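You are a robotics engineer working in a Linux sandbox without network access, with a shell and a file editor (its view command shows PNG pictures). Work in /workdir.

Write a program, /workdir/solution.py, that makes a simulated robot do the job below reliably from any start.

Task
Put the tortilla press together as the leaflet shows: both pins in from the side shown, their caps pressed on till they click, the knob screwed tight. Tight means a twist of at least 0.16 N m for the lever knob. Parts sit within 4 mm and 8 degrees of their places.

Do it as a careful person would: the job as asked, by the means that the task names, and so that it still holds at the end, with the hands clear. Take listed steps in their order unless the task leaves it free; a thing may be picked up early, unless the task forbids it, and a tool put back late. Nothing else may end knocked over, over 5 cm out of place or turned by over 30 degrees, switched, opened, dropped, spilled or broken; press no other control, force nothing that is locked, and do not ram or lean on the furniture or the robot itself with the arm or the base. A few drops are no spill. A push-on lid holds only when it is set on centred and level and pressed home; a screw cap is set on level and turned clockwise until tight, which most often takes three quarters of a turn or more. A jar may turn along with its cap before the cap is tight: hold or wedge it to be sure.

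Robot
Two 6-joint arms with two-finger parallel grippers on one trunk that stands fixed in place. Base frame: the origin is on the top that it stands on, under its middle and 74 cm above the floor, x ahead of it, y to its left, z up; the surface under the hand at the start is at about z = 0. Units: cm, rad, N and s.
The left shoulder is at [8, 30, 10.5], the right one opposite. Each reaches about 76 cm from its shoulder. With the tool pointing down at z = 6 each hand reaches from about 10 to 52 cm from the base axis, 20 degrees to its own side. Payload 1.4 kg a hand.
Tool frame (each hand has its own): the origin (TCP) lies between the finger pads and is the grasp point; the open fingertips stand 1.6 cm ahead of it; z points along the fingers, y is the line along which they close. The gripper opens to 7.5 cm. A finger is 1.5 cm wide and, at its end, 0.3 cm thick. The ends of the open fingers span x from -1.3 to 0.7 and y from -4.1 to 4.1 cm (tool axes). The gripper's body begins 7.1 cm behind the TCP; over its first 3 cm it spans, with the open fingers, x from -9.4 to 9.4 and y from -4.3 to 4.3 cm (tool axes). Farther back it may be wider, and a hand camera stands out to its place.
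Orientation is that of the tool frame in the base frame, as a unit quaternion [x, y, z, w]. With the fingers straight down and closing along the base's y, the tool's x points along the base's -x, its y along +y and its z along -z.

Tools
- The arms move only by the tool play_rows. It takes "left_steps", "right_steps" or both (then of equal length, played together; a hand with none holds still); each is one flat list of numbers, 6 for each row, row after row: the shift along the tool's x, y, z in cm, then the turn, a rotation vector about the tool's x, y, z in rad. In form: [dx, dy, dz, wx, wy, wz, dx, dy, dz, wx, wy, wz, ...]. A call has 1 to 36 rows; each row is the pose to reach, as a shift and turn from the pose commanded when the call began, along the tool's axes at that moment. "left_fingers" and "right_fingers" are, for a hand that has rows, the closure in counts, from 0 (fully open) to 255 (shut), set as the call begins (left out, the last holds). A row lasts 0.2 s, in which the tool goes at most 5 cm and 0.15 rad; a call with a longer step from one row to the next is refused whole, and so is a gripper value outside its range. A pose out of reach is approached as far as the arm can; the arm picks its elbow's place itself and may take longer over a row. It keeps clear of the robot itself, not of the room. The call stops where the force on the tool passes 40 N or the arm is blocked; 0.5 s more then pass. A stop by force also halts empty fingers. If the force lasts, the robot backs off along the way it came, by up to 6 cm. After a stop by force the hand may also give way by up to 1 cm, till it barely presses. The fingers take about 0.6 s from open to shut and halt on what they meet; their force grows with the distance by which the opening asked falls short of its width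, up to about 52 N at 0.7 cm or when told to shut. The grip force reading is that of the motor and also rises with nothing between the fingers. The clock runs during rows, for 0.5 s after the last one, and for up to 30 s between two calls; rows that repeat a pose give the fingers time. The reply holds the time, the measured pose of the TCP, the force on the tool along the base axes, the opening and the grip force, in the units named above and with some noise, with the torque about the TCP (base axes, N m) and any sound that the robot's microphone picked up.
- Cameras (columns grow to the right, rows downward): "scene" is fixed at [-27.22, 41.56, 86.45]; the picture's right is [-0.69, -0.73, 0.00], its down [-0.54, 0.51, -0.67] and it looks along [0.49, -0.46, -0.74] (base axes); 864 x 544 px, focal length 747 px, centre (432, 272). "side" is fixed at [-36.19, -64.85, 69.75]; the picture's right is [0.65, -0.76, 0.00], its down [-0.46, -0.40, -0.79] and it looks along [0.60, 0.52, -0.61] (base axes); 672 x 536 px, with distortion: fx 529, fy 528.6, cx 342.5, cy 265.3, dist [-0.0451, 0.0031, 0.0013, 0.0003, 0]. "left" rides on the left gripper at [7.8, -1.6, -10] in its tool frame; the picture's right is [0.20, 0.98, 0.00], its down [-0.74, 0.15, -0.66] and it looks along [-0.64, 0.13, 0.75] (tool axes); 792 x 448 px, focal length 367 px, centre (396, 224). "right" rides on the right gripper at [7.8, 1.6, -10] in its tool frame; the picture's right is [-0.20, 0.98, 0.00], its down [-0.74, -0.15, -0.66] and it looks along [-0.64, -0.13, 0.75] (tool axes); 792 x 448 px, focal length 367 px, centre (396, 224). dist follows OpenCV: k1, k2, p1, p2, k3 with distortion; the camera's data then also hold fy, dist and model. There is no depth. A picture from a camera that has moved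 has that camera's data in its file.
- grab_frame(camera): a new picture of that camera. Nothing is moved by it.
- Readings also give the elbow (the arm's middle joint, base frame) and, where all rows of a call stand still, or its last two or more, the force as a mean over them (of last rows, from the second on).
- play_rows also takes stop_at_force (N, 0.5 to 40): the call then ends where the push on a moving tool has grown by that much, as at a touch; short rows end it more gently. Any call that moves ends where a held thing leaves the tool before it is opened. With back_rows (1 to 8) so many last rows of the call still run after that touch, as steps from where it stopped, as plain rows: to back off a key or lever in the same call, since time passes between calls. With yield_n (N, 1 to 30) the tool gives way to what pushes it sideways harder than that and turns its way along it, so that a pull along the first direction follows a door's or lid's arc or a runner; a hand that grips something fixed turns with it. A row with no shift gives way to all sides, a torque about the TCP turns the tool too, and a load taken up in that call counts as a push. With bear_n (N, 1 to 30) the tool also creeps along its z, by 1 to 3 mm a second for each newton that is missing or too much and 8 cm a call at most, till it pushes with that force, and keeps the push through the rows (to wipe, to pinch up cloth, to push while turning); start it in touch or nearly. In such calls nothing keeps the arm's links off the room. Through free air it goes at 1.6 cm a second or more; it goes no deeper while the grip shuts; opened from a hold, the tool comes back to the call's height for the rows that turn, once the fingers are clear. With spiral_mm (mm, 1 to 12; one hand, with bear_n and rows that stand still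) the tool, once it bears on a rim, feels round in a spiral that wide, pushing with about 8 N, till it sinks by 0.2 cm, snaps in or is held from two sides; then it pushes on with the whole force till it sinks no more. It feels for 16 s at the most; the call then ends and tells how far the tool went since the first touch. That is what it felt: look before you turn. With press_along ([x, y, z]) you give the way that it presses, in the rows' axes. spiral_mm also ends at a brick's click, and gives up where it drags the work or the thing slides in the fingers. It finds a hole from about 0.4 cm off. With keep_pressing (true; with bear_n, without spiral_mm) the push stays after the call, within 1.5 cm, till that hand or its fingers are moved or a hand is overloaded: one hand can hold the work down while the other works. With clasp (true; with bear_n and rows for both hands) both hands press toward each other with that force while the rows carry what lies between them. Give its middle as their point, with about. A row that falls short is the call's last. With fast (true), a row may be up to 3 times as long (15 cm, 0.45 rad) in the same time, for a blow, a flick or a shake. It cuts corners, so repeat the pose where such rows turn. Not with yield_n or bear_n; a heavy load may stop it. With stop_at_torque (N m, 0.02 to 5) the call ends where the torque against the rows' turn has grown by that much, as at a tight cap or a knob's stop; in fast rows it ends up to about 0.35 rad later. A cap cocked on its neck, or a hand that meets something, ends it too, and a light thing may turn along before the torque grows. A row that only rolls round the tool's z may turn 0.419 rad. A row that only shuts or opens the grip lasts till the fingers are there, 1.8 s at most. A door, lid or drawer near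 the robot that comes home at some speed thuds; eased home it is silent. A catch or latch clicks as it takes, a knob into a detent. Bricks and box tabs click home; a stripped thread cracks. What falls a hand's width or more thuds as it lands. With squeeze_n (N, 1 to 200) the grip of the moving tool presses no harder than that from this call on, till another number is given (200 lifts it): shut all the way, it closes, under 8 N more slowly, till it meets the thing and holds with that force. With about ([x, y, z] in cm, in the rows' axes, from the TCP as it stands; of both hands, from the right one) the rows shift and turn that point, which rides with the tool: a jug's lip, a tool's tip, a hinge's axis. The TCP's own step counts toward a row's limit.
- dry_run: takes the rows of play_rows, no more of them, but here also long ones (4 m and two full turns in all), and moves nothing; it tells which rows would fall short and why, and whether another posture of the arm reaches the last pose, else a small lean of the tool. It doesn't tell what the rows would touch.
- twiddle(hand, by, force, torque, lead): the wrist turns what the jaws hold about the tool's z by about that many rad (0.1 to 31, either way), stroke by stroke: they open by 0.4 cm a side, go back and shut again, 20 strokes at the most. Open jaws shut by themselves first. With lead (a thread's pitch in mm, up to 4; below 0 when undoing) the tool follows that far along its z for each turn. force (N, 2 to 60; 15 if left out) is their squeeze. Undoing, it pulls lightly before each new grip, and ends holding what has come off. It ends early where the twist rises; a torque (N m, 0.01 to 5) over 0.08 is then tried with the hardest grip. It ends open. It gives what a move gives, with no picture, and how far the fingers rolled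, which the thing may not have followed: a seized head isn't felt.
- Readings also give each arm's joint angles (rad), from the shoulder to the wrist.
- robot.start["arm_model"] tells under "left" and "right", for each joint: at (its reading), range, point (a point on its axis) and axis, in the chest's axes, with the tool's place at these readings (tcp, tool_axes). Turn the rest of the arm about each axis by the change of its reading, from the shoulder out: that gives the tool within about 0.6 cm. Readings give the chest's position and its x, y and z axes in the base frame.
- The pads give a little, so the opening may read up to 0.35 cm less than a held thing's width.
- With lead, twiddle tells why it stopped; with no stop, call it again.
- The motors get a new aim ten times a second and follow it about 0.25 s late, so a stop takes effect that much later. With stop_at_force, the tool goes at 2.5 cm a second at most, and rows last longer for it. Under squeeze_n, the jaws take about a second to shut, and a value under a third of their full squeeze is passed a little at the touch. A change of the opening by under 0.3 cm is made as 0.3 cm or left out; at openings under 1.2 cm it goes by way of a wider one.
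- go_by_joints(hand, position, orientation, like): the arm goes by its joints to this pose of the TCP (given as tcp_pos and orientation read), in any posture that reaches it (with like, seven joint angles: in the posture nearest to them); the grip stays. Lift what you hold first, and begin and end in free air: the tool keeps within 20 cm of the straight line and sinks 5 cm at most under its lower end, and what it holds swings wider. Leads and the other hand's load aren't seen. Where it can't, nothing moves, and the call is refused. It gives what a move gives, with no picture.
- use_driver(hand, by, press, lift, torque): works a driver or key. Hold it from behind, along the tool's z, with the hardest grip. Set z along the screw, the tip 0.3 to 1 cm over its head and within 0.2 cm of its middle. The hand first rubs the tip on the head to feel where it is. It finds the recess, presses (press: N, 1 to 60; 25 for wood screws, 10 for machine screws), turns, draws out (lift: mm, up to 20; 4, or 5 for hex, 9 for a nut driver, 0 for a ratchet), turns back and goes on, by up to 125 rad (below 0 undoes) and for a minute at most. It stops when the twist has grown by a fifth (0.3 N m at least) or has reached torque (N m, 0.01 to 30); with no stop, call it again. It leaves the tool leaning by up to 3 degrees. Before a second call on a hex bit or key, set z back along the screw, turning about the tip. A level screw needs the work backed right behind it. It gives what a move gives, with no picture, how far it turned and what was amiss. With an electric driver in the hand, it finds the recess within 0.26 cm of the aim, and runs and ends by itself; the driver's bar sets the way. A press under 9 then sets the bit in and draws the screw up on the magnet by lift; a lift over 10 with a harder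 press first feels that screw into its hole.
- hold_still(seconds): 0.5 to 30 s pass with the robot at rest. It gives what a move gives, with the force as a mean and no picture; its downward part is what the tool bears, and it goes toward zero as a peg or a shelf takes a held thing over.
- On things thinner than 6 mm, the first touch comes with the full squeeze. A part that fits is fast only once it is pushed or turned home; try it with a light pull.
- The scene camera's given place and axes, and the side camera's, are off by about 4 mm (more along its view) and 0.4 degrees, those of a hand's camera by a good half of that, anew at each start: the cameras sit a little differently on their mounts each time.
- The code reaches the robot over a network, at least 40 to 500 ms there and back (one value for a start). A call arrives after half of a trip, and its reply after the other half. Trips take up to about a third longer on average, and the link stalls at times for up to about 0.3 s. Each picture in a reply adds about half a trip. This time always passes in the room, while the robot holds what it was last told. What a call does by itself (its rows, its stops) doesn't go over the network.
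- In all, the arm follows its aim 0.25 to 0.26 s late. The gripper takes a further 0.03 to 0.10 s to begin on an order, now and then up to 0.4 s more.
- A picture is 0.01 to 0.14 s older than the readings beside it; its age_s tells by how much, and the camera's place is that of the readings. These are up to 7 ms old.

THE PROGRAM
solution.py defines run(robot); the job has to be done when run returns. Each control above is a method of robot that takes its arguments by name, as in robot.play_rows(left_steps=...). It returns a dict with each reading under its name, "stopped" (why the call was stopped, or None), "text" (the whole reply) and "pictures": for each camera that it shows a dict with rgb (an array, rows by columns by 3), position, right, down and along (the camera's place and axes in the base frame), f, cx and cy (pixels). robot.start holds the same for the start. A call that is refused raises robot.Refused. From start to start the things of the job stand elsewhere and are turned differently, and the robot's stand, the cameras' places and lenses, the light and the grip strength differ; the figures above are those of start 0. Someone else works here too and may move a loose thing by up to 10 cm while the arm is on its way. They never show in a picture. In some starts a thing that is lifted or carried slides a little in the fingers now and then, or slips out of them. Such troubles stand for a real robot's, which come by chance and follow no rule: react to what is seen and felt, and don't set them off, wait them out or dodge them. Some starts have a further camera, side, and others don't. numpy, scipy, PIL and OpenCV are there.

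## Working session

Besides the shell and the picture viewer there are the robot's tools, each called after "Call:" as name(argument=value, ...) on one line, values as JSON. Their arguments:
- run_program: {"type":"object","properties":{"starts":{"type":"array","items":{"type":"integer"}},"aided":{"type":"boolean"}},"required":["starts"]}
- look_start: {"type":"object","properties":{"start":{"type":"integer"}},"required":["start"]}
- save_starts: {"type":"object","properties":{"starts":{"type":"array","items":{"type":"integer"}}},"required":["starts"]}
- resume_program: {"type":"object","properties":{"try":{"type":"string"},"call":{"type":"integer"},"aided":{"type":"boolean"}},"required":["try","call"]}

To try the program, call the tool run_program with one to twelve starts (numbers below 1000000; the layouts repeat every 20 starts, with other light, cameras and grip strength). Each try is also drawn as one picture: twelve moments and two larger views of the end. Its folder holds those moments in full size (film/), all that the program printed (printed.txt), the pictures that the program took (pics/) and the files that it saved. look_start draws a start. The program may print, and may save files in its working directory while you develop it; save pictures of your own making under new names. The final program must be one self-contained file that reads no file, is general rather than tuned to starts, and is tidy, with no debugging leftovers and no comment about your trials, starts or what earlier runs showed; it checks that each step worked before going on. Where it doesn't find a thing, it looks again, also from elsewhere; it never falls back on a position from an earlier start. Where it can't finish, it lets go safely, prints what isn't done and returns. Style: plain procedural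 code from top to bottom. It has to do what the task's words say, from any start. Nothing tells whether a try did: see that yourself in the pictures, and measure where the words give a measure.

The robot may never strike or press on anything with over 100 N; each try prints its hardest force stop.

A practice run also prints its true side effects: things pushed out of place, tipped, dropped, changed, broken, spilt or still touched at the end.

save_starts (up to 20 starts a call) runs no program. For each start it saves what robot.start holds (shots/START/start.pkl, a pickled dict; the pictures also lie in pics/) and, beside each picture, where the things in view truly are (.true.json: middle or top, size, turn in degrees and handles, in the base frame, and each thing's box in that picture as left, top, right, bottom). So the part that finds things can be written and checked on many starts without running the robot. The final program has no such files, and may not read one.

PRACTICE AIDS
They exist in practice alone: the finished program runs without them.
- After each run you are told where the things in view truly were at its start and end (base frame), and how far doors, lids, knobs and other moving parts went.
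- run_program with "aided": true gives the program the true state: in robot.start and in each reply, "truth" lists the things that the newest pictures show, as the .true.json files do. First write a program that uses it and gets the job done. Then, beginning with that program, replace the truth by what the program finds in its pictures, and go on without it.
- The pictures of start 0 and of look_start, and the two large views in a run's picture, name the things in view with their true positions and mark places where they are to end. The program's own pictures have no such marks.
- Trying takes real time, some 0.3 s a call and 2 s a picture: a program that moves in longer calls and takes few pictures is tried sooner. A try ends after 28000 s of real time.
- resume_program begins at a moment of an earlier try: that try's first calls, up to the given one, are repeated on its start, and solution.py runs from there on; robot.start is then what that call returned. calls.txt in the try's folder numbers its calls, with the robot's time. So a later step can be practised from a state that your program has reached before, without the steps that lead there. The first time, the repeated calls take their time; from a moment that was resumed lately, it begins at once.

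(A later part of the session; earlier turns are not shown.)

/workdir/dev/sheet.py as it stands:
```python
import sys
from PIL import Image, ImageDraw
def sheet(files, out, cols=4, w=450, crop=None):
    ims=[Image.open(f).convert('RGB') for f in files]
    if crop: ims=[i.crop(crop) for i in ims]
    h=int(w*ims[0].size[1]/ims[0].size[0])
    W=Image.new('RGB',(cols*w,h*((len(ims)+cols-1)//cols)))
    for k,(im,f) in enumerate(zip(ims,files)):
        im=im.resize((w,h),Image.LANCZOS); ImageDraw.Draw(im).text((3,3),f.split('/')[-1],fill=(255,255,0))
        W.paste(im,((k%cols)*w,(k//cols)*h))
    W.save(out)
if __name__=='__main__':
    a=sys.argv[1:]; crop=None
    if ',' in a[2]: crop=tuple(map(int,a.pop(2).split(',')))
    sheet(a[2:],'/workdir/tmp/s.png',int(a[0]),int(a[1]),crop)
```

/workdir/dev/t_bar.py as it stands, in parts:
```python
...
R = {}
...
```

Call:
run_program(starts=[600,601,603,606,611,612,613,614,615,617,618,619])

```text
start 600: the program ran to its end; ended at 1217 s after 521 calls; force stops 1, the hardest at 40 N; side effects: none; picture: runs/035_start600/film.png
truly, at the start (base frame, cm): press base middle [29.6, -12.1, 3.9], turned -55.0 degrees; upper press plate middle [35.4, 24.0, 2.0], turned -144.0 degrees; press lever middle [30.3, -35.0, 1.9], turned -90.0 degrees; hinge pin middle [35.3, -46.4, 1.3], turned -101.0 degrees; hinge pin middle [41.3, -46.3, 1.3], turned -101.0 degrees; lever knob middle [15.8, -47.6, 2.3], turned 31.0 degrees; pin cap middle [19.2, 18.5, 1.3], turned 171.0 degrees; pin cap middle [19.2, 12.0, 1.3], turned 171.0 degrees; blue plate tray middle [31.2, 19.5, 0.8], turned -90.0 degrees; blue lever tray middle [30.8, -42.0, 0.8], turned -90.0 degrees; teal t-shirt middle [28.9, 48.7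, 4.0], its own corners (two of the hem, then the upper outer ends) [[29.1, 40.9, 0.5], [28.9, 47.4, 0.5], [38.0, 53.5, 0.5], [21.0, 42.9, 0.5]], the middle of its top edge [30.5, 56.0, 1.6], 18% lying open; pink washing basket middle [29.2, 48.0, 3.5], turned -90.0 degrees; orange napkin middle [53.6, 48.0, 2.0], its own corners [[45.4, 53.6, 0.5], [48.0, 40.0, 0.5], [59.2, 39.1, 2.7], [62.5, 56.1, 2.2]], 31% lying open; white linen basket middle [53.9, 48.0, 2.3], turned -90.0 degrees; press leaflet middle [58.8, -10.0, 13.3], turned -90.0 degrees; yellow t-shirt middle [29.8, -68.0, 3.9], its own corners (two of the hem, then the upper outer ends) [[29.1, -72.9, 0.6], [30.8, -68.4, 0.5], [37.9, -62.7, 0.5], [19.2, -69.7, 0.5]], the middle of its top edge [28.8, -63.8, 1.1], 18% lying open
truly, at the end (base frame, cm): press base middle [28.7, -7.5, 3.9], turned -91.0 degrees; upper press plate middle [27.2, -7.5, 4.0], turned -91.0 degrees; press lever middle [27.5, -7.6, 7.1], turned -90.0 degrees; hinge pin middle [38.9, -7.7, 6.6], turned -76.0 degrees; hinge pin middle [18.4, -7.4, 3.3], turned 179.0 degrees; lever knob middle [16.7, -7.6, 9.4], turned 169.0 degrees; pin cap middle [18.4, -3.6, 3.3], turned 8.0 degrees; pin cap middle [39.0, -4.0, 6.6], turned -2.0 degrees; blue lever tray middle [30.8, -42.0, 0.8], turned -90.0 degrees; blue plate tray middle [31.2, 19.5, 0.8], turned -90.0 degrees; teal t-shirt middle [28.9, 48.7, 4.0], its own corners (two of the hem, then the upper outer ends) [[29.1, 40.9, 0.5], [28.9, 47.4, 0.5], [38.0, 53.5, 0.5], [21.0, 42.9, 0.5]], the middle of its top edge [30.5, 56.0, 1.6], 18% lying open; pink washing basket middle [29.2, 48.0, 3.5], turned -90.0 degrees; orange napkin middle [53.6, 48.0, 2.0], its own corners [[45.4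, 53.6, 0.5], [48.0, 40.0, 0.5], [59.2, 39.1, 2.7], [62.5, 56.1, 2.2]], 31% lying open; white linen basket middle [53.9, 48.0, 2.3], turned -90.0 degrees; press leaflet middle [58.8, -10.0, 13.3], turned -90.0 degrees; yellow t-shirt middle [29.8, -68.0, 3.9], its own corners (two of the hem, then the upper outer ends) [[29.1, -72.9, 0.6], [30.8, -68.4, 0.5], [37.9, -62.7, 0.5], [19.2, -69.7, 0.5]], the middle of its top edge [28.8, -63.8, 1.1], 18% lying open
The press is put together.

start 601: the program ran to its end; ended at 1185 s after 489 calls; force stops 0; side effects: none; picture: runs/035_start601/film.png
truly, at the start (base frame, cm): press base middle [26.8, 8.5, 3.9], turned 87.0 degrees; upper press plate middle [37.1, 36.6, 2.0], turned 36.0 degrees; press lever middle [34.9, -13.2, 1.9], turned -93.0 degrees; hinge pin middle [39.3, -24.9, 1.3], turned -104.0 degrees; hinge pin middle [45.3, -25.2, 1.3], turned -104.0 degrees; lever knob middle [20.3, -28.1, 2.3], turned -108.0 degrees; pin cap middle [22.6, 38.0, 1.3], turned 178.0 degrees; pin cap middle [23.2, 31.6, 1.3], turned 178.0 degrees; blue lever tray middle [35.0, -20.2, 0.8], turned -93.0 degrees; blue plate tray middle [34.4, 40.2, 0.8], turned -85.0 degrees; yellow t-shirt middle [34.8, -48.0, 3.9], its own corners (two of the hem, then the upper outer ends) [[34.1, -52.9, 0.6], [35.8, -48.4, 0.5], [42.9, -42.7, 0.5], [24.2, -49.7, 0.5]], the middle of its top edge [33.8, -43.8, 1.1], 18% lying open; blue washing basket middle [34.2, -48.0, 3.5], turned -90.0 degrees; green dish towel middle [58.8, -48.4, 2.2], its own corners [[67.5, -41.9, 0.5], [50.7, -39.2, 0.5], [50.3, -53.8, 0.5], [67.5, -56.2, 0.5]], 25% lying open; grey linen basket middle [58.9, -48.0, 2.3], turned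 -90.0 degrees; press leaflet middle [63.8, 10.0, 13.3], turned -90.0 degrees; pink washing basket middle [34.2, 68.0, 3.5], turned -90.0 degrees
truly, at the end (base frame, cm): press base middle [27.5, 5.5, 3.9], turned -88.0 degrees; upper press plate middle [25.9, 5.5, 4.0], turned -88.0 degrees; press lever middle [26.3, 5.5, 7.1], turned -88.0 degrees; hinge pin middle [37.7, 5.8, 6.5], turned -178.0 degrees; hinge pin middle [17.2, 5.1, 3.3], turned 2.0 degrees; lever knob middle [15.5, 5.2, 9.4], turned 65.0 degrees; pin cap middle [17.1, 8.9, 3.3], turned 5.0 degrees; pin cap middle [37.6, 9.6, 6.5], turned -178.0 degrees; blue plate tray middle [34.4, 40.2, 0.8], turned -85.0 degrees; blue lever tray middle [35.0, -20.2, 0.8], turned -93.0 degrees; yellow t-shirt middle [34.8, -48.0, 3.9], its own corners (two of the hem, then the upper outer ends) [[34.1, -52.9, 0.6], [35.8, -48.4, 0.5], [42.9, -42.7, 0.5], [24.2, -49.7, 0.5]], the middle of its top edge [33.8, -43.8, 1.1], 18% lying open; blue washing basket middle [34.2, -48.0, 3.5], turned -90.0 degrees; green dish towel middle [58.8, -48.4, 2.2], its own corners [[67.5, -41.9, 0.5], [50.7, -39.2, 0.5], [50.3, -53.8, 0.5], [67.5, -56.2, 0.5]], 25% lying open; grey linen basket middle [58.9, -48.0, 2.3], turned -90.0 degrees; teal t-shirt middle [33.9, 68.7, 4.0], its own corners (two of the hem, then the upper outer ends) [[34.1, 60.9, 0.5], [33.9, 67.4, 0.5], [43.0, 73.5, 0.5], [26.0, 62.9, 0.5]], the middle of its top edge [35.5, 76.0, 1.6], 18% lying open; pink washing basket middle [34.2, 68.0, 3.5], turned -90.0 degrees
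The press is put together.

start 603: the program ran to its end; ended at 1132 s after 506 calls; force stops 0; side effects: none; picture: runs/035_start603/film.png
truly, at the start (base frame, cm): press base middle [24.2, -0.5, 3.9], turned -77.0 degrees; upper press plate middle [40.3, 31.5, 2.0], turned -90.0 degrees; press lever middle [34.6, -23.0, 1.9], turned -87.0 degrees; hinge pin middle [40.2, -34.1, 1.3], turned -99.0 degrees; hinge pin middle [46.2, -33.8, 1.3], turned -99.0 degrees; lever knob middle [23.8, -36.6, 2.3], turned 94.0 degrees; pin cap middle [24.2, 28.5, 1.3], turned 172.0 degrees; pin cap middle [24.2, 22.0, 1.3], turned 172.0 degrees; blue plate tray middle [36.2, 29.5, 0.8], turned -90.0 degrees; blue lever tray middle [35.5, -29.9, 0.8], turned -87.0 degrees; yellow t-shirt middle [34.8, -58.0, 3.9], its own corners (two of the hem, then the upper outer ends) [[34.1, -62.9, 0.6], [35.8, -58.4, 0.5], [42.9, -52.7, 0.5], [24.2, -59.7, 0.5]], the middle of its top edge [33.8, -53.8, 1.1], 18% lying open; pink washing basket middle [34.2, 58.0, 3.5], turned -90.0 degrees; teal t-shirt middle [33.9, 58.7, 4.0], its own corners (two of the hem, then the upper outer ends) [[34.1, 50.9, 0.5], [33.9, 57.4, 0.5], [43.0, 63.5, 0.5], [26.0, 52.9, 0.5]], the middle of its top edge [35.5, 66.0, 1.6], 18% lying open; blue washing basket middle [34.2, -58.0, 3.5], turned -90.0 degrees; orange napkin middle [58.6, 58.0, 2.0], its own corners [[50.4, 63.6, 0.5], [53.0, 50.0, 0.5], [64.2, 49.1, 2.7], [67.5, 66.1, 2.2]], 31% lying open; white linen basket middle [58.9, 58.0, 2.3], turned -90.0 degrees
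truly, at the end (base frame, cm): press base middle [27.4, 0.0, 3.9], turned -92.0 degrees; upper press plate middle [25.9, 0.1, 4.0], turned -92.0 degrees; press lever middle [26.2, 0.1, 7.1], turned -91.0 degrees; hinge pin middle [17.1, 0.3, 3.3], turned -2.0 degrees; hinge pin middle [37.6, -0.4, 6.5], turned -97.0 degrees; lever knob middle [15.4, 0.3, 9.4], turned -148.0 degrees; pin cap middle [17.2, 4.1, 3.3], turned 0.0 degrees; pin cap middle [37.7, 3.4, 6.6], turned -2.0 degrees; blue lever tray middle [35.5, -29.9, 0.8], turned -87.0 degrees; blue plate tray middle [36.2, 29.5, 0.8], turned -90.0 degrees; yellow t-shirt middle [34.8, -58.0, 3.9], its own corners (two of the hem, then the upper outer ends) [[34.1, -62.9, 0.6], [35.8, -58.4, 0.5], [42.9, -52.7, 0.5], [24.2, -59.7, 0.5]], the middle of its top edge [33.8, -53.8, 1.1], 18% lying open; teal t-shirt middle [33.9, 58.7, 4.0], its own corners (two of the hem, then the upper outer ends) [[34.1, 50.9, 0.5], [33.9, 57.4, 0.5], [43.0, 63.5, 0.5], [26.0, 52.9, 0.5]], the middle of its top edge [35.5, 66.0, 1.6], 18% lying open; pink washing basket middle [34.2, 58.0, 3.5], turned -90.0 degrees; blue washing basket middle [34.2, -58.0, 3.5], turned -90.0 degrees; green dish towel middle [58.8, -58.4, 2.2], its own corners [[67.5, -51.9, 0.5], [50.7, -49.2, 0.5], [50.3, -63.8, 0.5], [67.5, -66.2, 0.5]], 25% lying open; grey linen basket middle [58.9, -58.0, 2.3], turned -90.0 degrees
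The press is put together.

start 606: the program ran to its end; ended at 1303 s after 500 calls; force stops 0; side effects: none; picture: runs/035_start606/film.png
truly, at the start (base frame, cm): press base middle [32.2, 8.6, 3.9], turned -73.0 degrees; upper press plate middle [39.7, 34.8, 2.0], turned -34.0 degrees; press lever middle [34.7, -13.1, 1.9], turned -91.0 degrees; hinge pin middle [39.6, -24.6, 1.3], turned -102.0 degrees; hinge pin middle [45.6, -24.6, 1.3], turned -102.0 degrees; lever knob middle [24.5, -27.1, 2.3], turned -104.0 degrees; pin cap middle [23.3, 38.1, 1.3], turned 172.0 degrees; pin cap middle [23.3, 31.6, 1.3], turned 172.0 degrees; blue plate tray middle [35.4, 39.1, 0.8], turned -91.0 degrees; blue lever tray middle [35.1, -20.1, 0.8], turned -91.0 degrees; yellow t-shirt middle [34.8, -48.0, 3.9], its own corners (two of the hem, then the upper outer ends) [[34.1, -52.9, 0.6], [35.8, -48.4, 0.5], [42.9, -42.7, 0.5], [24.2, -49.7, 0.5]], the middle of its top edge [33.8, -43.8, 1.1], 18% lying open; blue washing basket middle [34.2, -48.0, 3.5], turned -90.0 degrees; green dish towel middle [58.8, -48.4, 2.2], its own corners [[67.5, -41.9, 0.5], [50.7, -39.2, 0.5], [50.3, -53.8, 0.5], [67.5, -56.2, 0.5]], 25% lying open; grey linen basket middle [58.9, -48.0, 2.3], turned -90.0 degrees; press leaflet middle [63.8, 10.0, 13.3], turned -90.0 degrees; pink washing basket middle [34.2, 68.0, 3.5], turned -90.0 degrees
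truly, at the end (base frame, cm): press base middle [29.2, 5.0, 3.9], turned -89.0 degrees; upper press plate middle [27.6, 5.0, 4.0], turned -89.0 degrees; press lever middle [28.1, 5.1, 7.1], turned -89.0 degrees; hinge pin middle [39.4, 5.1, 6.5], turned -179.0 degrees; lever knob middle [17.2, 5.0, 9.4], turned 45.0 degrees; pin cap middle [18.8, 8.7, 3.3], turned 1.0 degrees; pin cap middle [39.4, 8.8, 6.5], turned -166.0 degrees; blue plate tray middle [35.4, 39.1, 0.8], turned -91.0 degrees; blue lever tray middle [35.1, -20.1, 0.8], turned -91.0 degrees; yellow t-shirt middle [34.8, -48.0, 3.9], its own corners (two of the hem, then the upper outer ends) [[34.1, -52.9, 0.6], [35.8, -48.4, 0.5], [42.9, -42.7, 0.5], [24.2, -49.7, 0.5]], the middle of its top edge [33.8, -43.8, 1.1], 18% lying open; blue washing basket middle [34.2, -48.0, 3.5], turned -90.0 degrees; green dish towel middle [58.8, -48.4, 2.2], its own corners [[67.5, -41.9, 0.5], [50.7, -39.2, 0.5], [50.3, -53.8, 0.5], [67.5, -56.2, 0.5]], 25% lying open; grey linen basket middle [58.9, -48.0, 2.3], turned -90.0 degrees; press leaflet middle [63.8, 10.0, 13.3], turned -90.0 degrees; teal t-shirt middle [33.9, 68.7, 4.0], its own corners (two of the hem, then the upper outer ends) [[34.1, 60.9, 0.5], [33.9, 67.4, 0.5], [43.0, 73.5, 0.5], [26.0, 62.9, 0.5]], the middle of its top edge [35.5, 76.0, 1.6], 18% lying open; pink washing basket middle [34.2, 68.0, 3.5], turned -90.0 degrees
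The press is put together.

start 611: the program ran to its end; ended at 1285 s after 541 calls; force stops 0; side effects: none; picture: runs/035_start611/film.png
truly, at the start (base frame, cm): press base middle [20.4, -8.5, 3.9], turned -77.0 degrees; upper press plate middle [33.7, 20.0, 2.0], turned 16.0 degrees; press lever middle [29.4, -34.0, 1.9], turned -90.0 degrees; hinge pin middle [34.5, -45.4, 1.3], turned -101.0 degrees; hinge pin middle [40.5, -45.3, 1.3], turned -101.0 degrees; lever knob middle [14.5, -50.1, 2.3], turned -45.0 degrees; pin cap middle [19.2, 18.5, 1.3], turned 172.0 degrees; pin cap middle [19.2, 12.0, 1.3], turned 172.0 degrees; blue plate tray middle [31.2, 19.5, 0.8], turned -90.0 degrees; blue lever tray middle [29.9, -41.0, 0.8], turned -90.0 degrees; teal t-shirt middle [28.9, 48.7, 4.0], its own corners (two of the hem, then the upper outer ends) [[29.1, 40.9, 0.5], [28.9, 47.4, 0.5], [38.0, 53.5, 0.5], [21.0, 42.9, 0.5]], the middle of its top edge [30.5, 56.0, 1.6], 18% lying open; pink washing basket middle [29.2, 48.0, 3.5], turned -90.0 degrees; orange napkin middle [53.6, 48.0, 2.0], its own corners [[45.4, 53.6, 0.5], [48.0, 40.0, 0.5], [59.2, 39.1, 2.7], [62.5, 56.1, 2.2]], 31% lying open; white linen basket middle [53.9, 48.0, 2.3], turned -90.0 degrees; press leaflet middle [58.8, -10.0, 13.3], turned -90.0 degrees; yellow t-shirt middle [29.8, -68.0, 3.9], its own corners (two of the hem, then the upper outer ends) [[29.1, -72.9, 0.6], [30.8, -68.4, 0.5], [37.9, -62.7, 0.5], [19.2, -69.7, 0.5]], the middle of its top edge [28.8, -63.8, 1.1], 18% lying open
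truly, at the end (base frame, cm): press base middle [28.5, -4.7, 3.9], turned -89.0 degrees; upper press plate middle [26.9, -4.7, 4.0], turned -89.0 degrees; press lever middle [27.4, -4.6, 7.1], turned -89.0 degrees; hinge pin middle [18.2, -4.9, 3.3], turned -179.0 degrees; hinge pin middle [38.8, -4.6, 6.5], turned 1.0 degrees; lever knob middle [16.5, -4.8, 9.4], turned 59.0 degrees; pin cap middle [38.7, -0.9, 6.5], turned 1.0 degrees; pin cap middle [18.1, -1.2, 3.3], turned -179.0 degrees; blue lever tray middle [30.0, -41.0, 0.8], turned -89.0 degrees; blue plate tray middle [31.2, 19.5, 0.8], turned -90.0 degrees; teal t-shirt middle [28.9, 48.7, 4.0], its own corners (two of the hem, then the upper outer ends) [[29.1, 40.9, 0.5], [28.9, 47.4, 0.5], [38.0, 53.5, 0.5], [21.0, 42.9, 0.5]], the middle of its top edge [30.5, 56.0, 1.6], 18% lying open; pink washing basket middle [29.2, 48.0, 3.5], turned -90.0 degrees; orange napkin middle [53.6, 48.0, 2.0], its own corners [[45.4, 53.6, 0.5], [48.0, 40.0, 0.5], [59.2, 39.1, 2.7], [62.5, 56.1, 2.2]], 31% lying open; white linen basket middle [53.9, 48.0, 2.3], turned -90.0 degrees; press leaflet middle [58.8, -10.0, 13.3], turned -90.0 degrees; yellow t-shirt middle [29.8, -68.0, 3.9], its own corners (two of the hem, then the upper outer ends) [[29.1, -72.9, 0.6], [30.8, -68.4, 0.5], [37.9, -62.7, 0.5], [19.2, -69.7, 0.5]], the middle of its top edge [28.8, -63.8, 1.1], 18% lying open
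Trouble (fit the lever): the lever slipped out of the right hand
The press is put together.

start 612: the program ran to its end; ended at 1372 s after 543 calls; force stops 0; side effects: none; picture: runs/035_start612/film.png
truly, at the start (base frame, cm): press base middle [33.6, 9.3, 3.9], turned -113.0 degrees; upper press plate middle [40.4, 42.8, 2.0], turned 111.0 degrees; press lever middle [34.3, -14.2, 1.9], turned -95.0 degrees; hinge pin middle [38.3, -26.0, 1.3], turned -107.0 degrees; hinge pin middle [44.2, -26.5, 1.3], turned -107.0 degrees; lever knob middle [19.2, -28.3, 2.3], turned -132.0 degrees; pin cap middle [24.2, 38.5, 1.3], turned 171.0 degrees; pin cap middle [24.2, 32.0, 1.3], turned 171.0 degrees; blue plate tray middle [36.2, 39.5, 0.8], turned -90.0 degrees; blue lever tray middle [34.2, -21.2, 0.8], turned -95.0 degrees; yellow t-shirt middle [34.8, -48.0, 3.9], its own corners (two of the hem, then the upper outer ends) [[34.1, -52.9, 0.6], [35.8, -48.4, 0.5], [42.9, -42.7, 0.5], [24.2, -49.7, 0.5]], the middle of its top edge [33.8, -43.8, 1.1], 18% lying open; blue washing basket middle [34.2, -48.0, 3.5], turned -90.0 degrees; green dish towel middle [58.8, -48.4, 2.2], its own corners [[67.5, -41.9, 0.5], [50.7, -39.2, 0.5], [50.3, -53.8, 0.5], [67.5, -56.2, 0.5]], 25% lying open; grey linen basket middle [58.9, -48.0, 2.3], turned -90.0 degrees; press leaflet middle [63.8, 10.0, 13.3], turned -90.0 degrees; pink washing basket middle [34.2, 68.0, 3.5], turned -90.0 degrees
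truly, at the end (base frame, cm): press base middle [29.1, 7.5, 3.9], turned -85.0 degrees; upper press plate middle [27.5, 7.4, 4.0], turned -85.0 degrees; press lever middle [28.0, 7.4, 7.1], turned -85.0 degrees; hinge pin middle [39.3, 8.3, 6.5], turned -175.0 degrees; hinge pin middle [18.8, 6.6, 3.3], turned -175.0 degrees; lever knob middle [17.2, 6.5, 9.4], turned 44.0 degrees; pin cap middle [18.5, 10.4, 3.3], turned -175.0 degrees; pin cap middle [39.0, 12.1, 6.5], turned 2.0 degrees; blue lever tray middle [34.2, -21.2, 0.8], turned -95.0 degrees; blue plate tray middle [36.2, 39.5, 0.8], turned -90.0 degrees; yellow t-shirt middle [34.8, -48.0, 3.9], its own corners (two of the hem, then the upper outer ends) [[34.1, -52.9, 0.6], [35.8, -48.4, 0.5], [42.9, -42.7, 0.5], [24.2, -49.7, 0.5]], the middle of its top edge [33.8, -43.8, 1.1], 18% lying open; blue washing basket middle [34.2, -48.0, 3.5], turned -90.0 degrees; green dish towel middle [58.8, -48.4, 2.2], its own corners [[67.5, -41.9, 0.5], [50.7, -39.2, 0.5], [50.3, -53.8, 0.5], [67.5, -56.2, 0.5]], 25% lying open; grey linen basket middle [58.9, -48.0, 2.3], turned -90.0 degrees; teal t-shirt middle [33.9, 68.7, 4.0], its own corners (two of the hem, then the upper outer ends) [[34.1, 60.9, 0.5], [33.9, 67.4, 0.5], [43.0, 73.5, 0.5], [26.0, 62.9, 0.5]], the middle of its top edge [35.5, 76.0, 1.6], 18% lying open; pink washing basket middle [34.2, 68.0, 3.5], turned -90.0 degrees
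Trouble (fit the plate): the plate slipped out of the left hand
Trouble (fit the knob): the right hand found no free way
The press is put together.

start 613: the program ran to its end; ended at 1206 s after 518 calls; force stops 1, the hardest at 40 N; side effects: none; picture: runs/035_start613/film.png
truly, at the start (base frame, cm): press base middle [25.2, -10.3, 3.9], turned -59.0 degrees; upper press plate middle [36.1, 16.1, 2.0], turned -80.0 degrees; press lever middle [30.4, -32.8, 1.9], turned -89.0 degrees; hinge pin middle [35.5, -44.2, 1.3], turned -101.0 degrees; hinge pin middle [41.5, -44.1, 1.3], turned -101.0 degrees; lever knob middle [21.6, -46.6, 2.3], turned -41.0 degrees; pin cap middle [19.2, 18.5, 1.3], turned 172.0 degrees; pin cap middle [19.2, 12.0, 1.3], turned 172.0 degrees; yellow t-shirt middle [29.8, -68.0, 3.9], its own corners (two of the hem, then the upper outer ends) [[29.1, -72.9, 0.6], [30.8, -68.4, 0.5], [37.9, -62.7, 0.5], [19.2, -69.7, 0.5]], the middle of its top edge [28.8, -63.8, 1.1], 18% lying open; blue washing basket middle [29.2, -68.0, 3.5], turned -90.0 degrees; blue plate tray middle [31.2, 19.5, 0.8], turned -90.0 degrees; teal t-shirt middle [28.9, 48.7, 4.0], its own corners (two of the hem, then the upper outer ends) [[29.1, 40.9, 0.5], [28.9, 47.4, 0.5], [38.0, 53.5, 0.5], [21.0, 42.9, 0.5]], the middle of its top edge [30.5, 56.0, 1.6], 18% lying open; pink washing basket middle [29.2, 48.0, 3.5], turned -90.0 degrees; orange napkin middle [53.6, 48.0, 2.0], its own corners [[45.4, 53.6, 0.5], [48.0, 40.0, 0.5], [59.2, 39.1, 2.7], [62.5, 56.1, 2.2]], 31% lying open; white linen basket middle [53.9, 48.0, 2.3], turned -90.0 degrees; blue lever tray middle [31.0, -39.8, 0.8], turned -89.0 degrees
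truly, at the end (base frame, cm): press base middle [31.3, -9.6, 3.9], turned -92.0 degrees; upper press plate middle [29.8, -9.5, 4.0], turned -92.0 degrees; press lever middle [30.2, -9.5, 7.1], turned -92.0 degrees; hinge pin middle [41.6, -10.1, 6.6], turned 180.0 degrees; hinge pin middle [21.1, -9.3, 3.3], turned 178.0 degrees; lever knob middle [19.4, -9.2, 9.4], turned 84.0 degrees; pin cap middle [21.2, -5.5, 3.3], turned -2.0 degrees; pin cap middle [41.7, -6.3, 6.6], turned -47.0 degrees; blue lever tray middle [31.0, -39.8, 0.8], turned -89.0 degrees; blue plate tray middle [31.2, 19.5, 0.8], turned -90.0 degrees; teal t-shirt middle [28.9, 48.7, 4.0], its own corners (two of the hem, then the upper outer ends) [[29.1, 40.9, 0.5], [28.9, 47.4, 0.5], [38.0, 53.5, 0.5], [21.0, 42.9, 0.5]], the middle of its top edge [30.5, 56.0, 1.6], 18% lying open; pink washing basket middle [29.2, 48.0, 3.5], turned -90.0 degrees; orange napkin middle [53.6, 48.0, 2.0], its own corners [[45.4, 53.6, 0.5], [48.0, 40.0, 0.5], [59.2, 39.1, 2.7], [62.5, 56.1, 2.2]], 31% lying open; white linen basket middle [53.9, 48.0, 2.3], turned -90.0 degrees; press leaflet middle [58.8, -10.0, 13.3], turned -90.0 degrees; yellow t-shirt middle [29.8, -68.0, 3.9], its own corners (two of the hem, then the upper outer ends) [[29.1, -72.9, 0.6], [30.8, -68.4, 0.5], [37.9, -62.7, 0.5], [19.2, -69.7, 0.5]], the middle of its top edge [28.8, -63.8, 1.1], 18% lying open
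The press is put together.

start 614: the program ran to its end; ended at 1332 s after 528 calls; force stops 0; side effects: none; picture: runs/035_start614/film.png
truly, at the start (base frame, cm): press base middle [28.4, -0.8, 3.9], turned 77.0 degrees; upper press plate middle [39.4, 33.1, 2.0], turned 0.0 degrees; press lever middle [34.8, -24.8, 1.9], turned -92.0 degrees; hinge pin middle [39.2, -36.5, 1.3], turned -104.0 degrees; hinge pin middle [45.2, -36.8, 1.3], turned -104.0 degrees; lever knob middle [23.4, -41.5, 2.3], turned 88.0 degrees; pin cap middle [24.2, 28.5, 1.3], turned 171.0 degrees; pin cap middle [24.2, 22.0, 1.3], turned 171.0 degrees; blue plate tray middle [36.2, 29.5, 0.8], turned -90.0 degrees; blue lever tray middle [34.9, -31.9, 0.8], turned -92.0 degrees; yellow t-shirt middle [34.8, -58.0, 3.9], its own corners (two of the hem, then the upper outer ends) [[34.1, -62.9, 0.6], [35.8, -58.4, 0.5], [42.9, -52.7, 0.5], [24.2, -59.7, 0.5]], the middle of its top edge [33.8, -53.8, 1.1], 18% lying open; pink washing basket middle [34.2, 58.0, 3.5], turned -90.0 degrees; teal t-shirt middle [33.9, 58.7, 4.0], its own corners (two of the hem, then the upper outer ends) [[34.1, 50.9, 0.5], [33.9, 57.4, 0.5], [43.0, 63.5, 0.5], [26.0, 52.9, 0.5]], the middle of its top edge [35.5, 66.0, 1.6], 18% lying open; blue washing basket middle [34.2, -58.0, 3.5], turned -90.0 degrees; orange napkin middle [58.6, 58.0, 2.0], its own corners [[50.4, 63.6, 0.5], [53.0, 50.0, 0.5], [64.2, 49.1, 2.7], [67.5, 66.1, 2.2]], 31% lying open; white linen basket middle [58.9, 58.0, 2.3], turned -90.0 degrees
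truly, at the end (base frame, cm): press base middle [28.5, -0.1, 3.9], turned -91.0 degrees; upper press plate middle [27.0, -0.1, 4.0], turned -91.0 degrees; press lever middle [27.4, 0.0, 7.1], turned -91.0 degrees; hinge pin middle [18.2, 0.0, 3.3], turned -1.0 degrees; hinge pin middle [38.8, -0.5, 6.5], turned 179.0 degrees; lever knob middle [16.6, 0.1, 9.4], turned -128.0 degrees; pin cap middle [38.9, 3.3, 6.6], turned -179.0 degrees; pin cap middle [18.3, 3.8, 3.3], turned -1.0 degrees; blue plate tray middle [36.2, 29.5, 0.8], turned -90.0 degrees; blue lever tray middle [34.9, -31.9, 0.8], turned -92.0 degrees; yellow t-shirt middle [34.8, -58.0, 3.9], its own corners (two of the hem, then the upper outer ends) [[34.1, -62.9, 0.6], [35.8, -58.4, 0.5], [42.9, -52.7, 0.5], [24.2, -59.7, 0.5]], the middle of its top edge [33.8, -53.8, 1.1], 18% lying open; blue washing basket middle [34.2, -58.0, 3.5], turned -90.0 degrees; teal t-shirt middle [33.9, 58.7, 4.0], its own corners (two of the hem, then the upper outer ends) [[34.1, 50.9, 0.5], [33.9, 57.4, 0.5], [43.0, 63.5, 0.5], [26.0, 52.9, 0.5]], the middle of its top edge [35.5, 66.0, 1.6], 18% lying open; pink washing basket middle [34.2, 58.0, 3.5], turned -90.0 degrees; orange napkin middle [58.6, 58.0, 2.0], its own corners [[50.4, 63.6, 0.5], [53.0, 50.0, 0.5], [64.2, 49.1, 2.7], [67.5, 66.1, 2.2]], 31% lying open; green dish towel middle [58.8, -58.4, 2.2], its own corners [[67.5, -51.9, 0.5], [50.7, -49.2, 0.5], [50.3, -63.8, 0.5], [67.5, -66.2, 0.5]], 25% lying open
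The press is put together.

start 615: the program ran to its end; ended at 1256 s after 507 calls; force stops 0; side effects: none; picture: runs/035_start615/film.png
truly, at the start (base frame, cm): press base middle [37.6, 8.5, 3.9], turned 74.0 degrees; upper press plate middle [39.9, 42.1, 2.0], turned 178.0 degrees; press lever middle [34.8, -13.8, 1.9], turned -90.0 degrees; hinge pin middle [39.7, -25.3, 1.3], turned -102.0 degrees; hinge pin middle [45.7, -25.3, 1.3], turned -102.0 degrees; lever knob middle [23.0, -25.0, 2.3], turned 127.0 degrees; pin cap middle [24.2, 38.5, 1.3], turned 172.0 degrees; pin cap middle [24.2, 32.0, 1.3], turned 172.0 degrees; blue plate tray middle [36.2, 39.5, 0.8], turned -90.0 degrees; blue lever tray middle [35.2, -20.8, 0.8], turned -90.0 degrees; yellow t-shirt middle [34.8, -48.0, 3.9], its own corners (two of the hem, then the upper outer ends) [[34.1, -52.9, 0.6], [35.8, -48.4, 0.5], [42.9, -42.7, 0.5], [24.2, -49.7, 0.5]], the middle of its top edge [33.8, -43.8, 1.1], 18% lying open; blue washing basket middle [34.2, -48.0, 3.5], turned -90.0 degrees; green dish towel middle [58.8, -48.4, 2.2], its own corners [[67.5, -41.9, 0.5], [50.7, -39.2, 0.5], [50.3, -53.8, 0.5], [67.5, -56.2, 0.5]], 25% lying open; grey linen basket middle [58.9, -48.0, 2.3], turned -90.0 degrees; press leaflet middle [63.8, 10.0, 13.3], turned -90.0 degrees; pink washing basket middle [34.2, 68.0, 3.5], turned -90.0 degrees
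truly, at the end (base frame, cm): press base middle [27.9, 4.7, 3.9], turned -89.0 degrees; upper press plate middle [26.3, 4.6, 4.0], turned -89.0 degrees; press lever middle [26.7, 4.8, 7.1], turned -89.0 degrees; hinge pin middle [17.6, 4.3, 3.3], turned 1.0 degrees; hinge pin middle [38.1, 4.9, 6.5], turned -8.0 degrees; lever knob middle [15.9, 4.6, 9.4], turned -53.0 degrees; pin cap middle [17.5, 8.1, 3.3], turned 2.0 degrees; pin cap middle [38.0, 8.7, 6.5], turned 1.0 degrees; blue lever tray middle [35.2, -20.8, 0.8], turned -90.0 degrees; blue plate tray middle [36.2, 39.5, 0.8], turned -90.0 degrees; yellow t-shirt middle [34.8, -48.0, 3.9], its own corners (two of the hem, then the upper outer ends) [[34.1, -52.9, 0.6], [35.8, -48.4, 0.5], [42.9, -42.7, 0.5], [24.2, -49.7, 0.5]], the middle of its top edge [33.8, -43.8, 1.1], 18% lying open; blue washing basket middle [34.2, -48.0, 3.5], turned -90.0 degrees; green dish towel middle [58.8, -48.4, 2.2], its own corners [[67.5, -41.9, 0.5], [50.7, -39.2, 0.5], [50.3, -53.8, 0.5], [67.5, -56.2, 0.5]], 25% lying open; grey linen basket middle [58.9, -48.0, 2.3], turned -90.0 degrees; teal t-shirt middle [33.9, 68.7, 4.0], its own corners (two of the hem, then the upper outer ends) [[34.1, 60.9, 0.5], [33.9, 67.4, 0.5], [43.0, 73.5, 0.5], [26.0, 62.9, 0.5]], the middle of its top edge [35.5, 76.0, 1.6], 18% lying open; pink washing basket middle [34.2, 68.0, 3.5], turned -90.0 degrees
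The press is put together.

start 617: the program ran to its end; ended at 1133 s after 497 calls; force stops 0; side effects: none; picture: runs/035_start617/film.png
truly, at the start (base frame, cm): press base middle [25.0, 4.7, 3.9], turned -111.0 degrees; upper press plate middle [39.9, 36.4, 2.0], turned -90.0 degrees; press lever middle [35.7, -17.5, 1.9], turned -90.0 degrees; hinge pin middle [40.7, -29.0, 1.3], turned -102.0 degrees; hinge pin middle [46.7, -29.0, 1.3], turned -102.0 degrees; lever knob middle [27.2, -29.5, 2.3], turned -90.0 degrees; pin cap middle [23.9, 33.2, 1.3], turned 172.0 degrees; pin cap middle [23.9, 26.7, 1.3], turned 172.0 degrees; blue plate tray middle [35.9, 34.4, 0.8], turned -90.0 degrees; blue lever tray middle [36.2, -24.5, 0.8], turned -90.0 degrees; yellow t-shirt middle [34.8, -53.0, 3.9], its own corners (two of the hem, then the upper outer ends) [[34.1, -57.9, 0.6], [35.8, -53.4, 0.5], [42.9, -47.7, 0.5], [24.2, -54.7, 0.5]], the middle of its top edge [33.8, -48.8, 1.1], 18% lying open; blue washing basket middle [34.2, -53.0, 3.5], turned -90.0 degrees; green dish towel middle [58.8, -53.4, 2.2], its own corners [[67.5, -46.9, 0.5], [50.7, -44.2, 0.5], [50.3, -58.8, 0.5], [67.5, -61.2, 0.5]], 25% lying open; grey linen basket middle [58.9, -53.0, 2.3], turned -90.0 degrees; press leaflet middle [63.8, 5.0, 13.3], turned -90.0 degrees; pink washing basket middle [34.2, 63.0, 3.5], turned -90.0 degrees
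truly, at the end (base frame, cm): press base middle [27.3, 1.0, 3.9], turned -90.0 degrees; upper press plate middle [25.8, 1.0, 4.0], turned -90.0 degrees; press lever middle [26.2, 0.9, 7.1], turned -89.0 degrees; hinge pin middle [37.6, 0.9, 6.6], turned -178.0 degrees; hinge pin middle [17.0, 0.9, 3.3], turned 0.0 degrees; lever knob middle [15.4, 0.8, 9.4], turned 53.0 degrees; pin cap middle [37.6, 4.6, 6.6], turned -20.0 degrees; pin cap middle [17.0, 4.7, 3.3], turned 3.0 degrees; blue plate tray middle [35.9, 34.4, 0.8], turned -90.0 degrees; blue lever tray middle [36.2, -24.5, 0.8], turned -90.0 degrees; yellow t-shirt middle [34.8, -53.0, 3.9], its own corners (two of the hem, then the upper outer ends) [[34.1, -57.9, 0.6], [35.8, -53.4, 0.5], [42.9, -47.7, 0.5], [24.2, -54.7, 0.5]], the middle of its top edge [33.8, -48.8, 1.1], 18% lying open; blue washing basket middle [34.2, -53.0, 3.5], turned -90.0 degrees; teal t-shirt middle [33.9, 63.7, 4.0], its own corners (two of the hem, then the upper outer ends) [[34.1, 55.9, 0.5], [33.9, 62.4, 0.5], [43.0, 68.5, 0.5], [26.0, 57.9, 0.5]], the middle of its top edge [35.5, 71.0, 1.6], 18% lying open; pink washing basket middle [34.2, 63.0, 3.5], turned -90.0 degrees; green dish towel middle [58.8, -53.4, 2.2], its own corners [[67.5, -46.9, 0.5], [50.7, -44.2, 0.5], [50.3, -58.8, 0.5], [67.5, -61.2, 0.5]], 25% lying open; grey linen basket middle [58.9, -53.0, 2.3], turned -90.0 degrees
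The press is put together.

start 618: the program ran to its end; ended at 1185 s after 523 calls; force stops 0; side effects: none; picture: runs/035_start618/film.png
truly, at the start (base frame, cm): press base middle [38.4, 5.4, 3.9], turned -89.0 degrees; upper press plate middle [39.2, 29.1, 2.0], turned 98.0 degrees; press lever middle [35.0, -17.6, 1.9], turned -88.0 degrees; hinge pin middle [40.3, -28.9, 1.3], turned -100.0 degrees; hinge pin middle [46.3, -28.7, 1.3], turned -100.0 degrees; lever knob middle [20.2, -32.6, 2.3], turned -55.0 degrees; pin cap middle [24.2, 33.4, 1.3], turned 173.0 degrees; pin cap middle [24.2, 26.9, 1.3], turned 173.0 degrees; blue plate tray middle [36.2, 34.4, 0.8], turned -90.0 degrees; blue lever tray middle [35.7, -24.6, 0.8], turned -88.0 degrees; yellow t-shirt middle [34.8, -53.0, 3.9], its own corners (two of the hem, then the upper outer ends) [[34.1, -57.9, 0.6], [35.8, -53.4, 0.5], [42.9, -47.7, 0.5], [24.2, -54.7, 0.5]], the middle of its top edge [33.8, -48.8, 1.1], 18% lying open; blue washing basket middle [34.2, -53.0, 3.5], turned -90.0 degrees; green dish towel middle [58.8, -53.4, 2.2], its own corners [[67.5, -46.9, 0.5], [50.7, -44.2, 0.5], [50.3, -58.8, 0.5], [67.5, -61.2, 0.5]], 25% lying open; grey linen basket middle [58.9, -53.0, 2.3], turned -90.0 degrees; press leaflet middle [63.8, 5.0, 13.3], turned -90.0 degrees; pink washing basket middle [34.2, 63.0, 3.5], turned -90.0 degrees
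truly, at the end (base frame, cm): press base middle [28.9, 1.6, 3.9], turned -90.0 degrees; upper press plate middle [27.3, 1.6, 4.0], turned -90.0 degrees; press lever middle [27.7, 1.7, 7.1], turned -90.0 degrees; hinge pin middle [18.6, 1.5, 3.3], turned 0.0 degrees; hinge pin middle [39.1, 1.6, 6.6], turned -179.0 degrees; lever knob middle [16.9, 1.6, 9.4], turned 149.0 degrees; pin cap middle [39.1, 5.4, 6.6], turned 0.0 degrees; pin cap middle [18.5, 5.3, 3.3], turned 1.0 degrees; blue plate tray middle [36.2, 34.4, 0.8], turned -90.0 degrees; blue lever tray middle [35.7, -24.6, 0.8], turned -88.0 degrees; yellow t-shirt middle [34.8, -53.0, 3.9], its own corners (two of the hem, then the upper outer ends) [[34.1, -57.9, 0.6], [35.8, -53.4, 0.5], [42.9, -47.7, 0.5], [24.2, -54.7, 0.5]], the middle of its top edge [33.8, -48.8, 1.1], 18% lying open; blue washing basket middle [34.2, -53.0, 3.5], turned -90.0 degrees; teal t-shirt middle [33.9, 63.7, 4.0], its own corners (two of the hem, then the upper outer ends) [[34.1, 55.9, 0.5], [33.9, 62.4, 0.5], [43.0, 68.5, 0.5], [26.0, 57.9, 0.5]], the middle of its top edge [35.5, 71.0, 1.6], 18% lying open; pink washing basket middle [34.2, 63.0, 3.5], turned -90.0 degrees; green dish towel middle [58.8, -53.4, 2.2], its own corners [[67.5, -46.9, 0.5], [50.7, -44.2, 0.5], [50.3, -58.8, 0.5], [67.5, -61.2, 0.5]], 25% lying open; grey linen basket middle [58.9, -53.0, 2.3], turned -90.0 degrees
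The press is put together.

start 619: the program ran to its end; ended at 1212 s after 504 calls; force stops 0; side effects: none; picture: runs/035_start619/film.png
truly, at the start (base frame, cm): press base middle [37.6, -0.1, 3.9], turned -56.0 degrees; upper press plate middle [40.3, 31.5, 2.0], turned -90.0 degrees; press lever middle [34.8, -23.5, 1.9], turned -88.0 degrees; hinge pin middle [40.1, -34.8, 1.3], turned -100.0 degrees; hinge pin middle [46.1, -34.6, 1.3], turned -99.0 degrees; lever knob middle [19.9, -36.4, 2.3], turned 82.0 degrees; pin cap middle [24.2, 28.5, 1.3], turned 172.0 degrees; pin cap middle [24.2, 22.0, 1.3], turned 172.0 degrees; blue plate tray middle [36.2, 29.5, 0.8], turned -90.0 degrees; blue lever tray middle [35.4, -30.5, 0.8], turned -88.0 degrees; yellow t-shirt middle [34.8, -58.0, 3.9], its own corners (two of the hem, then the upper outer ends) [[34.1, -62.9, 0.6], [35.8, -58.4, 0.5], [42.9, -52.7, 0.5], [24.2, -59.7, 0.5]], the middle of its top edge [33.8, -53.8, 1.1], 18% lying open; pink washing basket middle [34.2, 58.0, 3.5], turned -90.0 degrees; teal t-shirt middle [33.9, 58.7, 4.0], its own corners (two of the hem, then the upper outer ends) [[34.1, 50.9, 0.5], [33.9, 57.4, 0.5], [43.0, 63.5, 0.5], [26.0, 52.9, 0.5]], the middle of its top edge [35.5, 66.0, 1.6], 18% lying open; blue washing basket middle [34.2, -58.0, 3.5], turned -90.0 degrees; orange napkin middle [58.6, 58.0, 2.0], its own corners [[50.4, 63.6, 0.5], [53.0, 50.0, 0.5], [64.2, 49.1, 2.7], [67.5, 66.1, 2.2]], 31% lying open; white linen basket middle [58.9, 58.0, 2.3], turned -90.0 degrees
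truly, at the end (base frame, cm): press base middle [28.5, -2.0, 3.9], turned -91.0 degrees; upper press plate middle [27.0, -2.0, 4.0], turned -91.0 degrees; press lever middle [27.4, -1.9, 7.1], turned -90.0 degrees; hinge pin middle [38.8, -2.1, 6.5], turned 180.0 degrees; lever knob middle [16.6, -1.8, 9.4], turned -167.0 degrees; pin cap middle [18.3, 1.9, 3.3], turned 0.0 degrees; pin cap middle [38.8, 1.7, 6.5], turned 180.0 degrees; blue lever tray middle [35.5, -30.5, 0.8], turned -88.0 degrees; blue plate tray middle [36.2, 29.5, 0.8], turned -90.0 degrees; yellow t-shirt middle [34.8, -58.0, 3.9], its own corners (two of the hem, then the upper outer ends) [[34.1, -62.9, 0.6], [35.8, -58.4, 0.5], [42.9, -52.7, 0.5], [24.2, -59.7, 0.5]], the middle of its top edge [33.8, -53.8, 1.1], 18% lying open; teal t-shirt middle [33.9, 58.7, 4.0], its own corners (two of the hem, then the upper outer ends) [[34.1, 50.9, 0.5], [33.9, 57.4, 0.5], [43.0, 63.5, 0.5], [26.0, 52.9, 0.5]], the middle of its top edge [35.5, 66.0, 1.6], 18% lying open; pink washing basket middle [34.2, 58.0, 3.5], turned -90.0 degrees; blue washing basket middle [34.2, -58.0, 3.5], turned -90.0 degrees; green dish towel middle [58.8, -58.4, 2.2], its own corners [[67.5, -51.9, 0.5], [50.7, -49.2, 0.5], [50.3, -63.8, 0.5], [67.5, -66.2, 0.5]], 25% lying open; orange napkin middle [58.6, 58.0, 2.0], its own corners [[50.4, 63.6, 0.5], [53.0, 50.0, 0.5], [64.2, 49.1, 2.7], [67.5, 66.1, 2.2]], 31% lying open; grey linen basket middle [58.9, -58.0, 2.3], turned -90.0 degrees
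The press is put together.
```

```bash
cd /workdir; cmp solution.py tmp/solution_v12.py && echo "solution.py unchanged"; export OMP_NUM_THREADS=1; python3 - <<'EOF'
import numpy as np
N=(np.nan,)*3
# base, yaw, plate, lever, near pin, far pin, near cap, far cap, knob
E={600:((28.7,-7.5,3.9),-91,(27.2,-7.5,4.0),(27.5,-7.6,7.1),(18.4,-7.4,3.3),(38.9,-7.7,6.6),(18.4,-3.6,3.3),(39.0,-4.0,6.6),(16.7,-7.6,9.4)),
601:((27.5,5.5,3.9),-88,(25.9,5.5,4.0),(26.3,5.5,7.1),(17.2,5.1,3.3),(37.7,5.8,6.5),(17.1,8.9,3.3),(37.6,9.6,6.5),(15.5,5.2,9.4)),
603:((27.4,0,3.9),-92,(25.9,.1,4.0),(26.2,.1,7.1),(17.1,.3,3.3),(37.6,-.4,6.5),(17.2,4.1,3.3),(37.7,3.4,6.6),(15.4,.3,9.4)),
606:((29.2,5.0,3.9),-89,(27.6,5.0,4.0),(28.1,5.1,7.1),N,(39.4,5.1,6.5),(18.8,8.7,3.3),(39.4,8.8,6.5),(17.2,5.0,9.4)),
611:((28.5,-4.7,3.9),-89,(26.9,-4.7,4.0),(27.4,-4.6,7.1),(18.2,-4.9,3.3),(38.8,-4.6,6.5),(18.1,-1.2,3.3),(38.7,-.9,6.5),(16.5,-4.8,9.4)),
612:((29.1,7.5,3.9),-85,(27.5,7.4,4.0),(28.0,7.4,7.1),(18.8,6.6,3.3),(39.3,8.3,6.5),(18.5,10.4,3.3),(39.0,12.1,6.5),(17.2,6.5,9.4)),
613:((31.3,-9.6,3.9),-92,(29.8,-9.5,4.0),(30.2,-9.5,7.1),(21.1,-9.3,3.3),(41.6,-10.1,6.6),(21.2,-5.5,3.3),(41.7,-6.3,6.6),(19.4,-9.2,9.4)),
614:((28.5,-.1,3.9),-91,(27.0,-.1,4.0),(27.4,0,7.1),(18.2,0,3.3),(38.8,-.5,6.5),(18.3,3.8,3.3),(38.9,3.3,6.6),(16.6,.1,9.4)),
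615:((27.9,4.7,3.9),-89,(26.3,4.6,4.0),(26.7,4.8,7.1),(17.6,4.3,3.3),(38.1,4.9,6.5),(17.5,8.1,3.3),(38.0,8.7,6.5),(15.9,4.6,9.4)),
617:((27.3,1.0,3.9),-90,(25.8,1.0,4.0),(26.2,.9,7.1),(17.0,.9,3.3),(37.6,.9,6.6),(17.0,4.7,3.3),(37.6,4.6,6.6),(15.4,.8,9.4)),
618:((28.9,1.6,3.9),-90,(27.3,1.6,4.0),(27.7,1.7,7.1),(18.6,1.5,3.3),(39.1,1.6,6.6),(18.5,5.3,3.3),(39.1,5.4,6.6),(16.9,1.6,9.4)),
619:((28.5,-2.0,3.9),-91,(27.0,-2.0,4.0),(27.4,-1.9,7.1),N,(38.8,-2.1,6.5),(18.3,1.9,3.3),(38.8,1.7,6.5),(16.6,-1.8,9.4))}
G=np.array([(-1.55,0,4),(-1.15,0,7.1),(-10.3,-.05,3.3),(10.25,-.05,6.55),(-10.3,3.72,3.3),(10.25,3.72,6.55),(-11.95,0,9.4)])
print('mm off: plate lever pin1 pin2 cap1 cap2 knob')
for s,(b,yaw,*p) in E.items():
    a=np.radians(-yaw-90); R=np.array([[np.cos(a),-np.sin(a),0],[np.sin(a),np.cos(a),0],[0,0,1]])
    print(s, np.round(10*np.linalg.norm((np.array(p)-(b[0],b[1],0))@R.T-G,axis=1),1))
EOF
for s in 600 613; do grep -iE "stop|force" runs/035_start$s/calls.txt | head -3; done; ls runs/035_start606/film | tail -4
python3 dev/sheet.py 2 800 $(for s in 606 619 600 613; do ls runs/035_start$s/pics/*left.png | tail -1; done)
```

```text
solution.py unchanged
mm off: plate lever pin1 pin2 cap1 cap2 knob
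600 [0.6 1.3 0.3 0.7 0.7 0.7 3.1]
601 [0.7 0.6 0.1 0.7 0.5 0.6 1.3]
603 [0.7 0.8 0.1 0.7 0.4 1.  1.3]
606 [0.6 1.3 nan 0.8 1.6 1.1 2.1]
611 [0.6 1.3 0.3 0.8 0.5 1.1 1.2]
612 [0.7 0.5 0.6 0.7 0.9 0.5 0.4]
613 [0.7 0.8 1.  1.2 0.7 0.8 0.5]
614 [0.6 0.9 0.3 1.9 0.3 1.7 0.5]
615 [0.9 1.3 1.7 1.  1.4 1.4 1.2]
617 [0.5 1.1 0.5 0.9 0.2 1.4 2.1]
618 [0.5 1.1 0.5 0.9 1.  1.1 0.5]
619 [0.6 0.9 nan 1.5 0.3 1.7 0.5]
08_729s.png
09_896s.png
10_1112s.png
11_1303s.png
```

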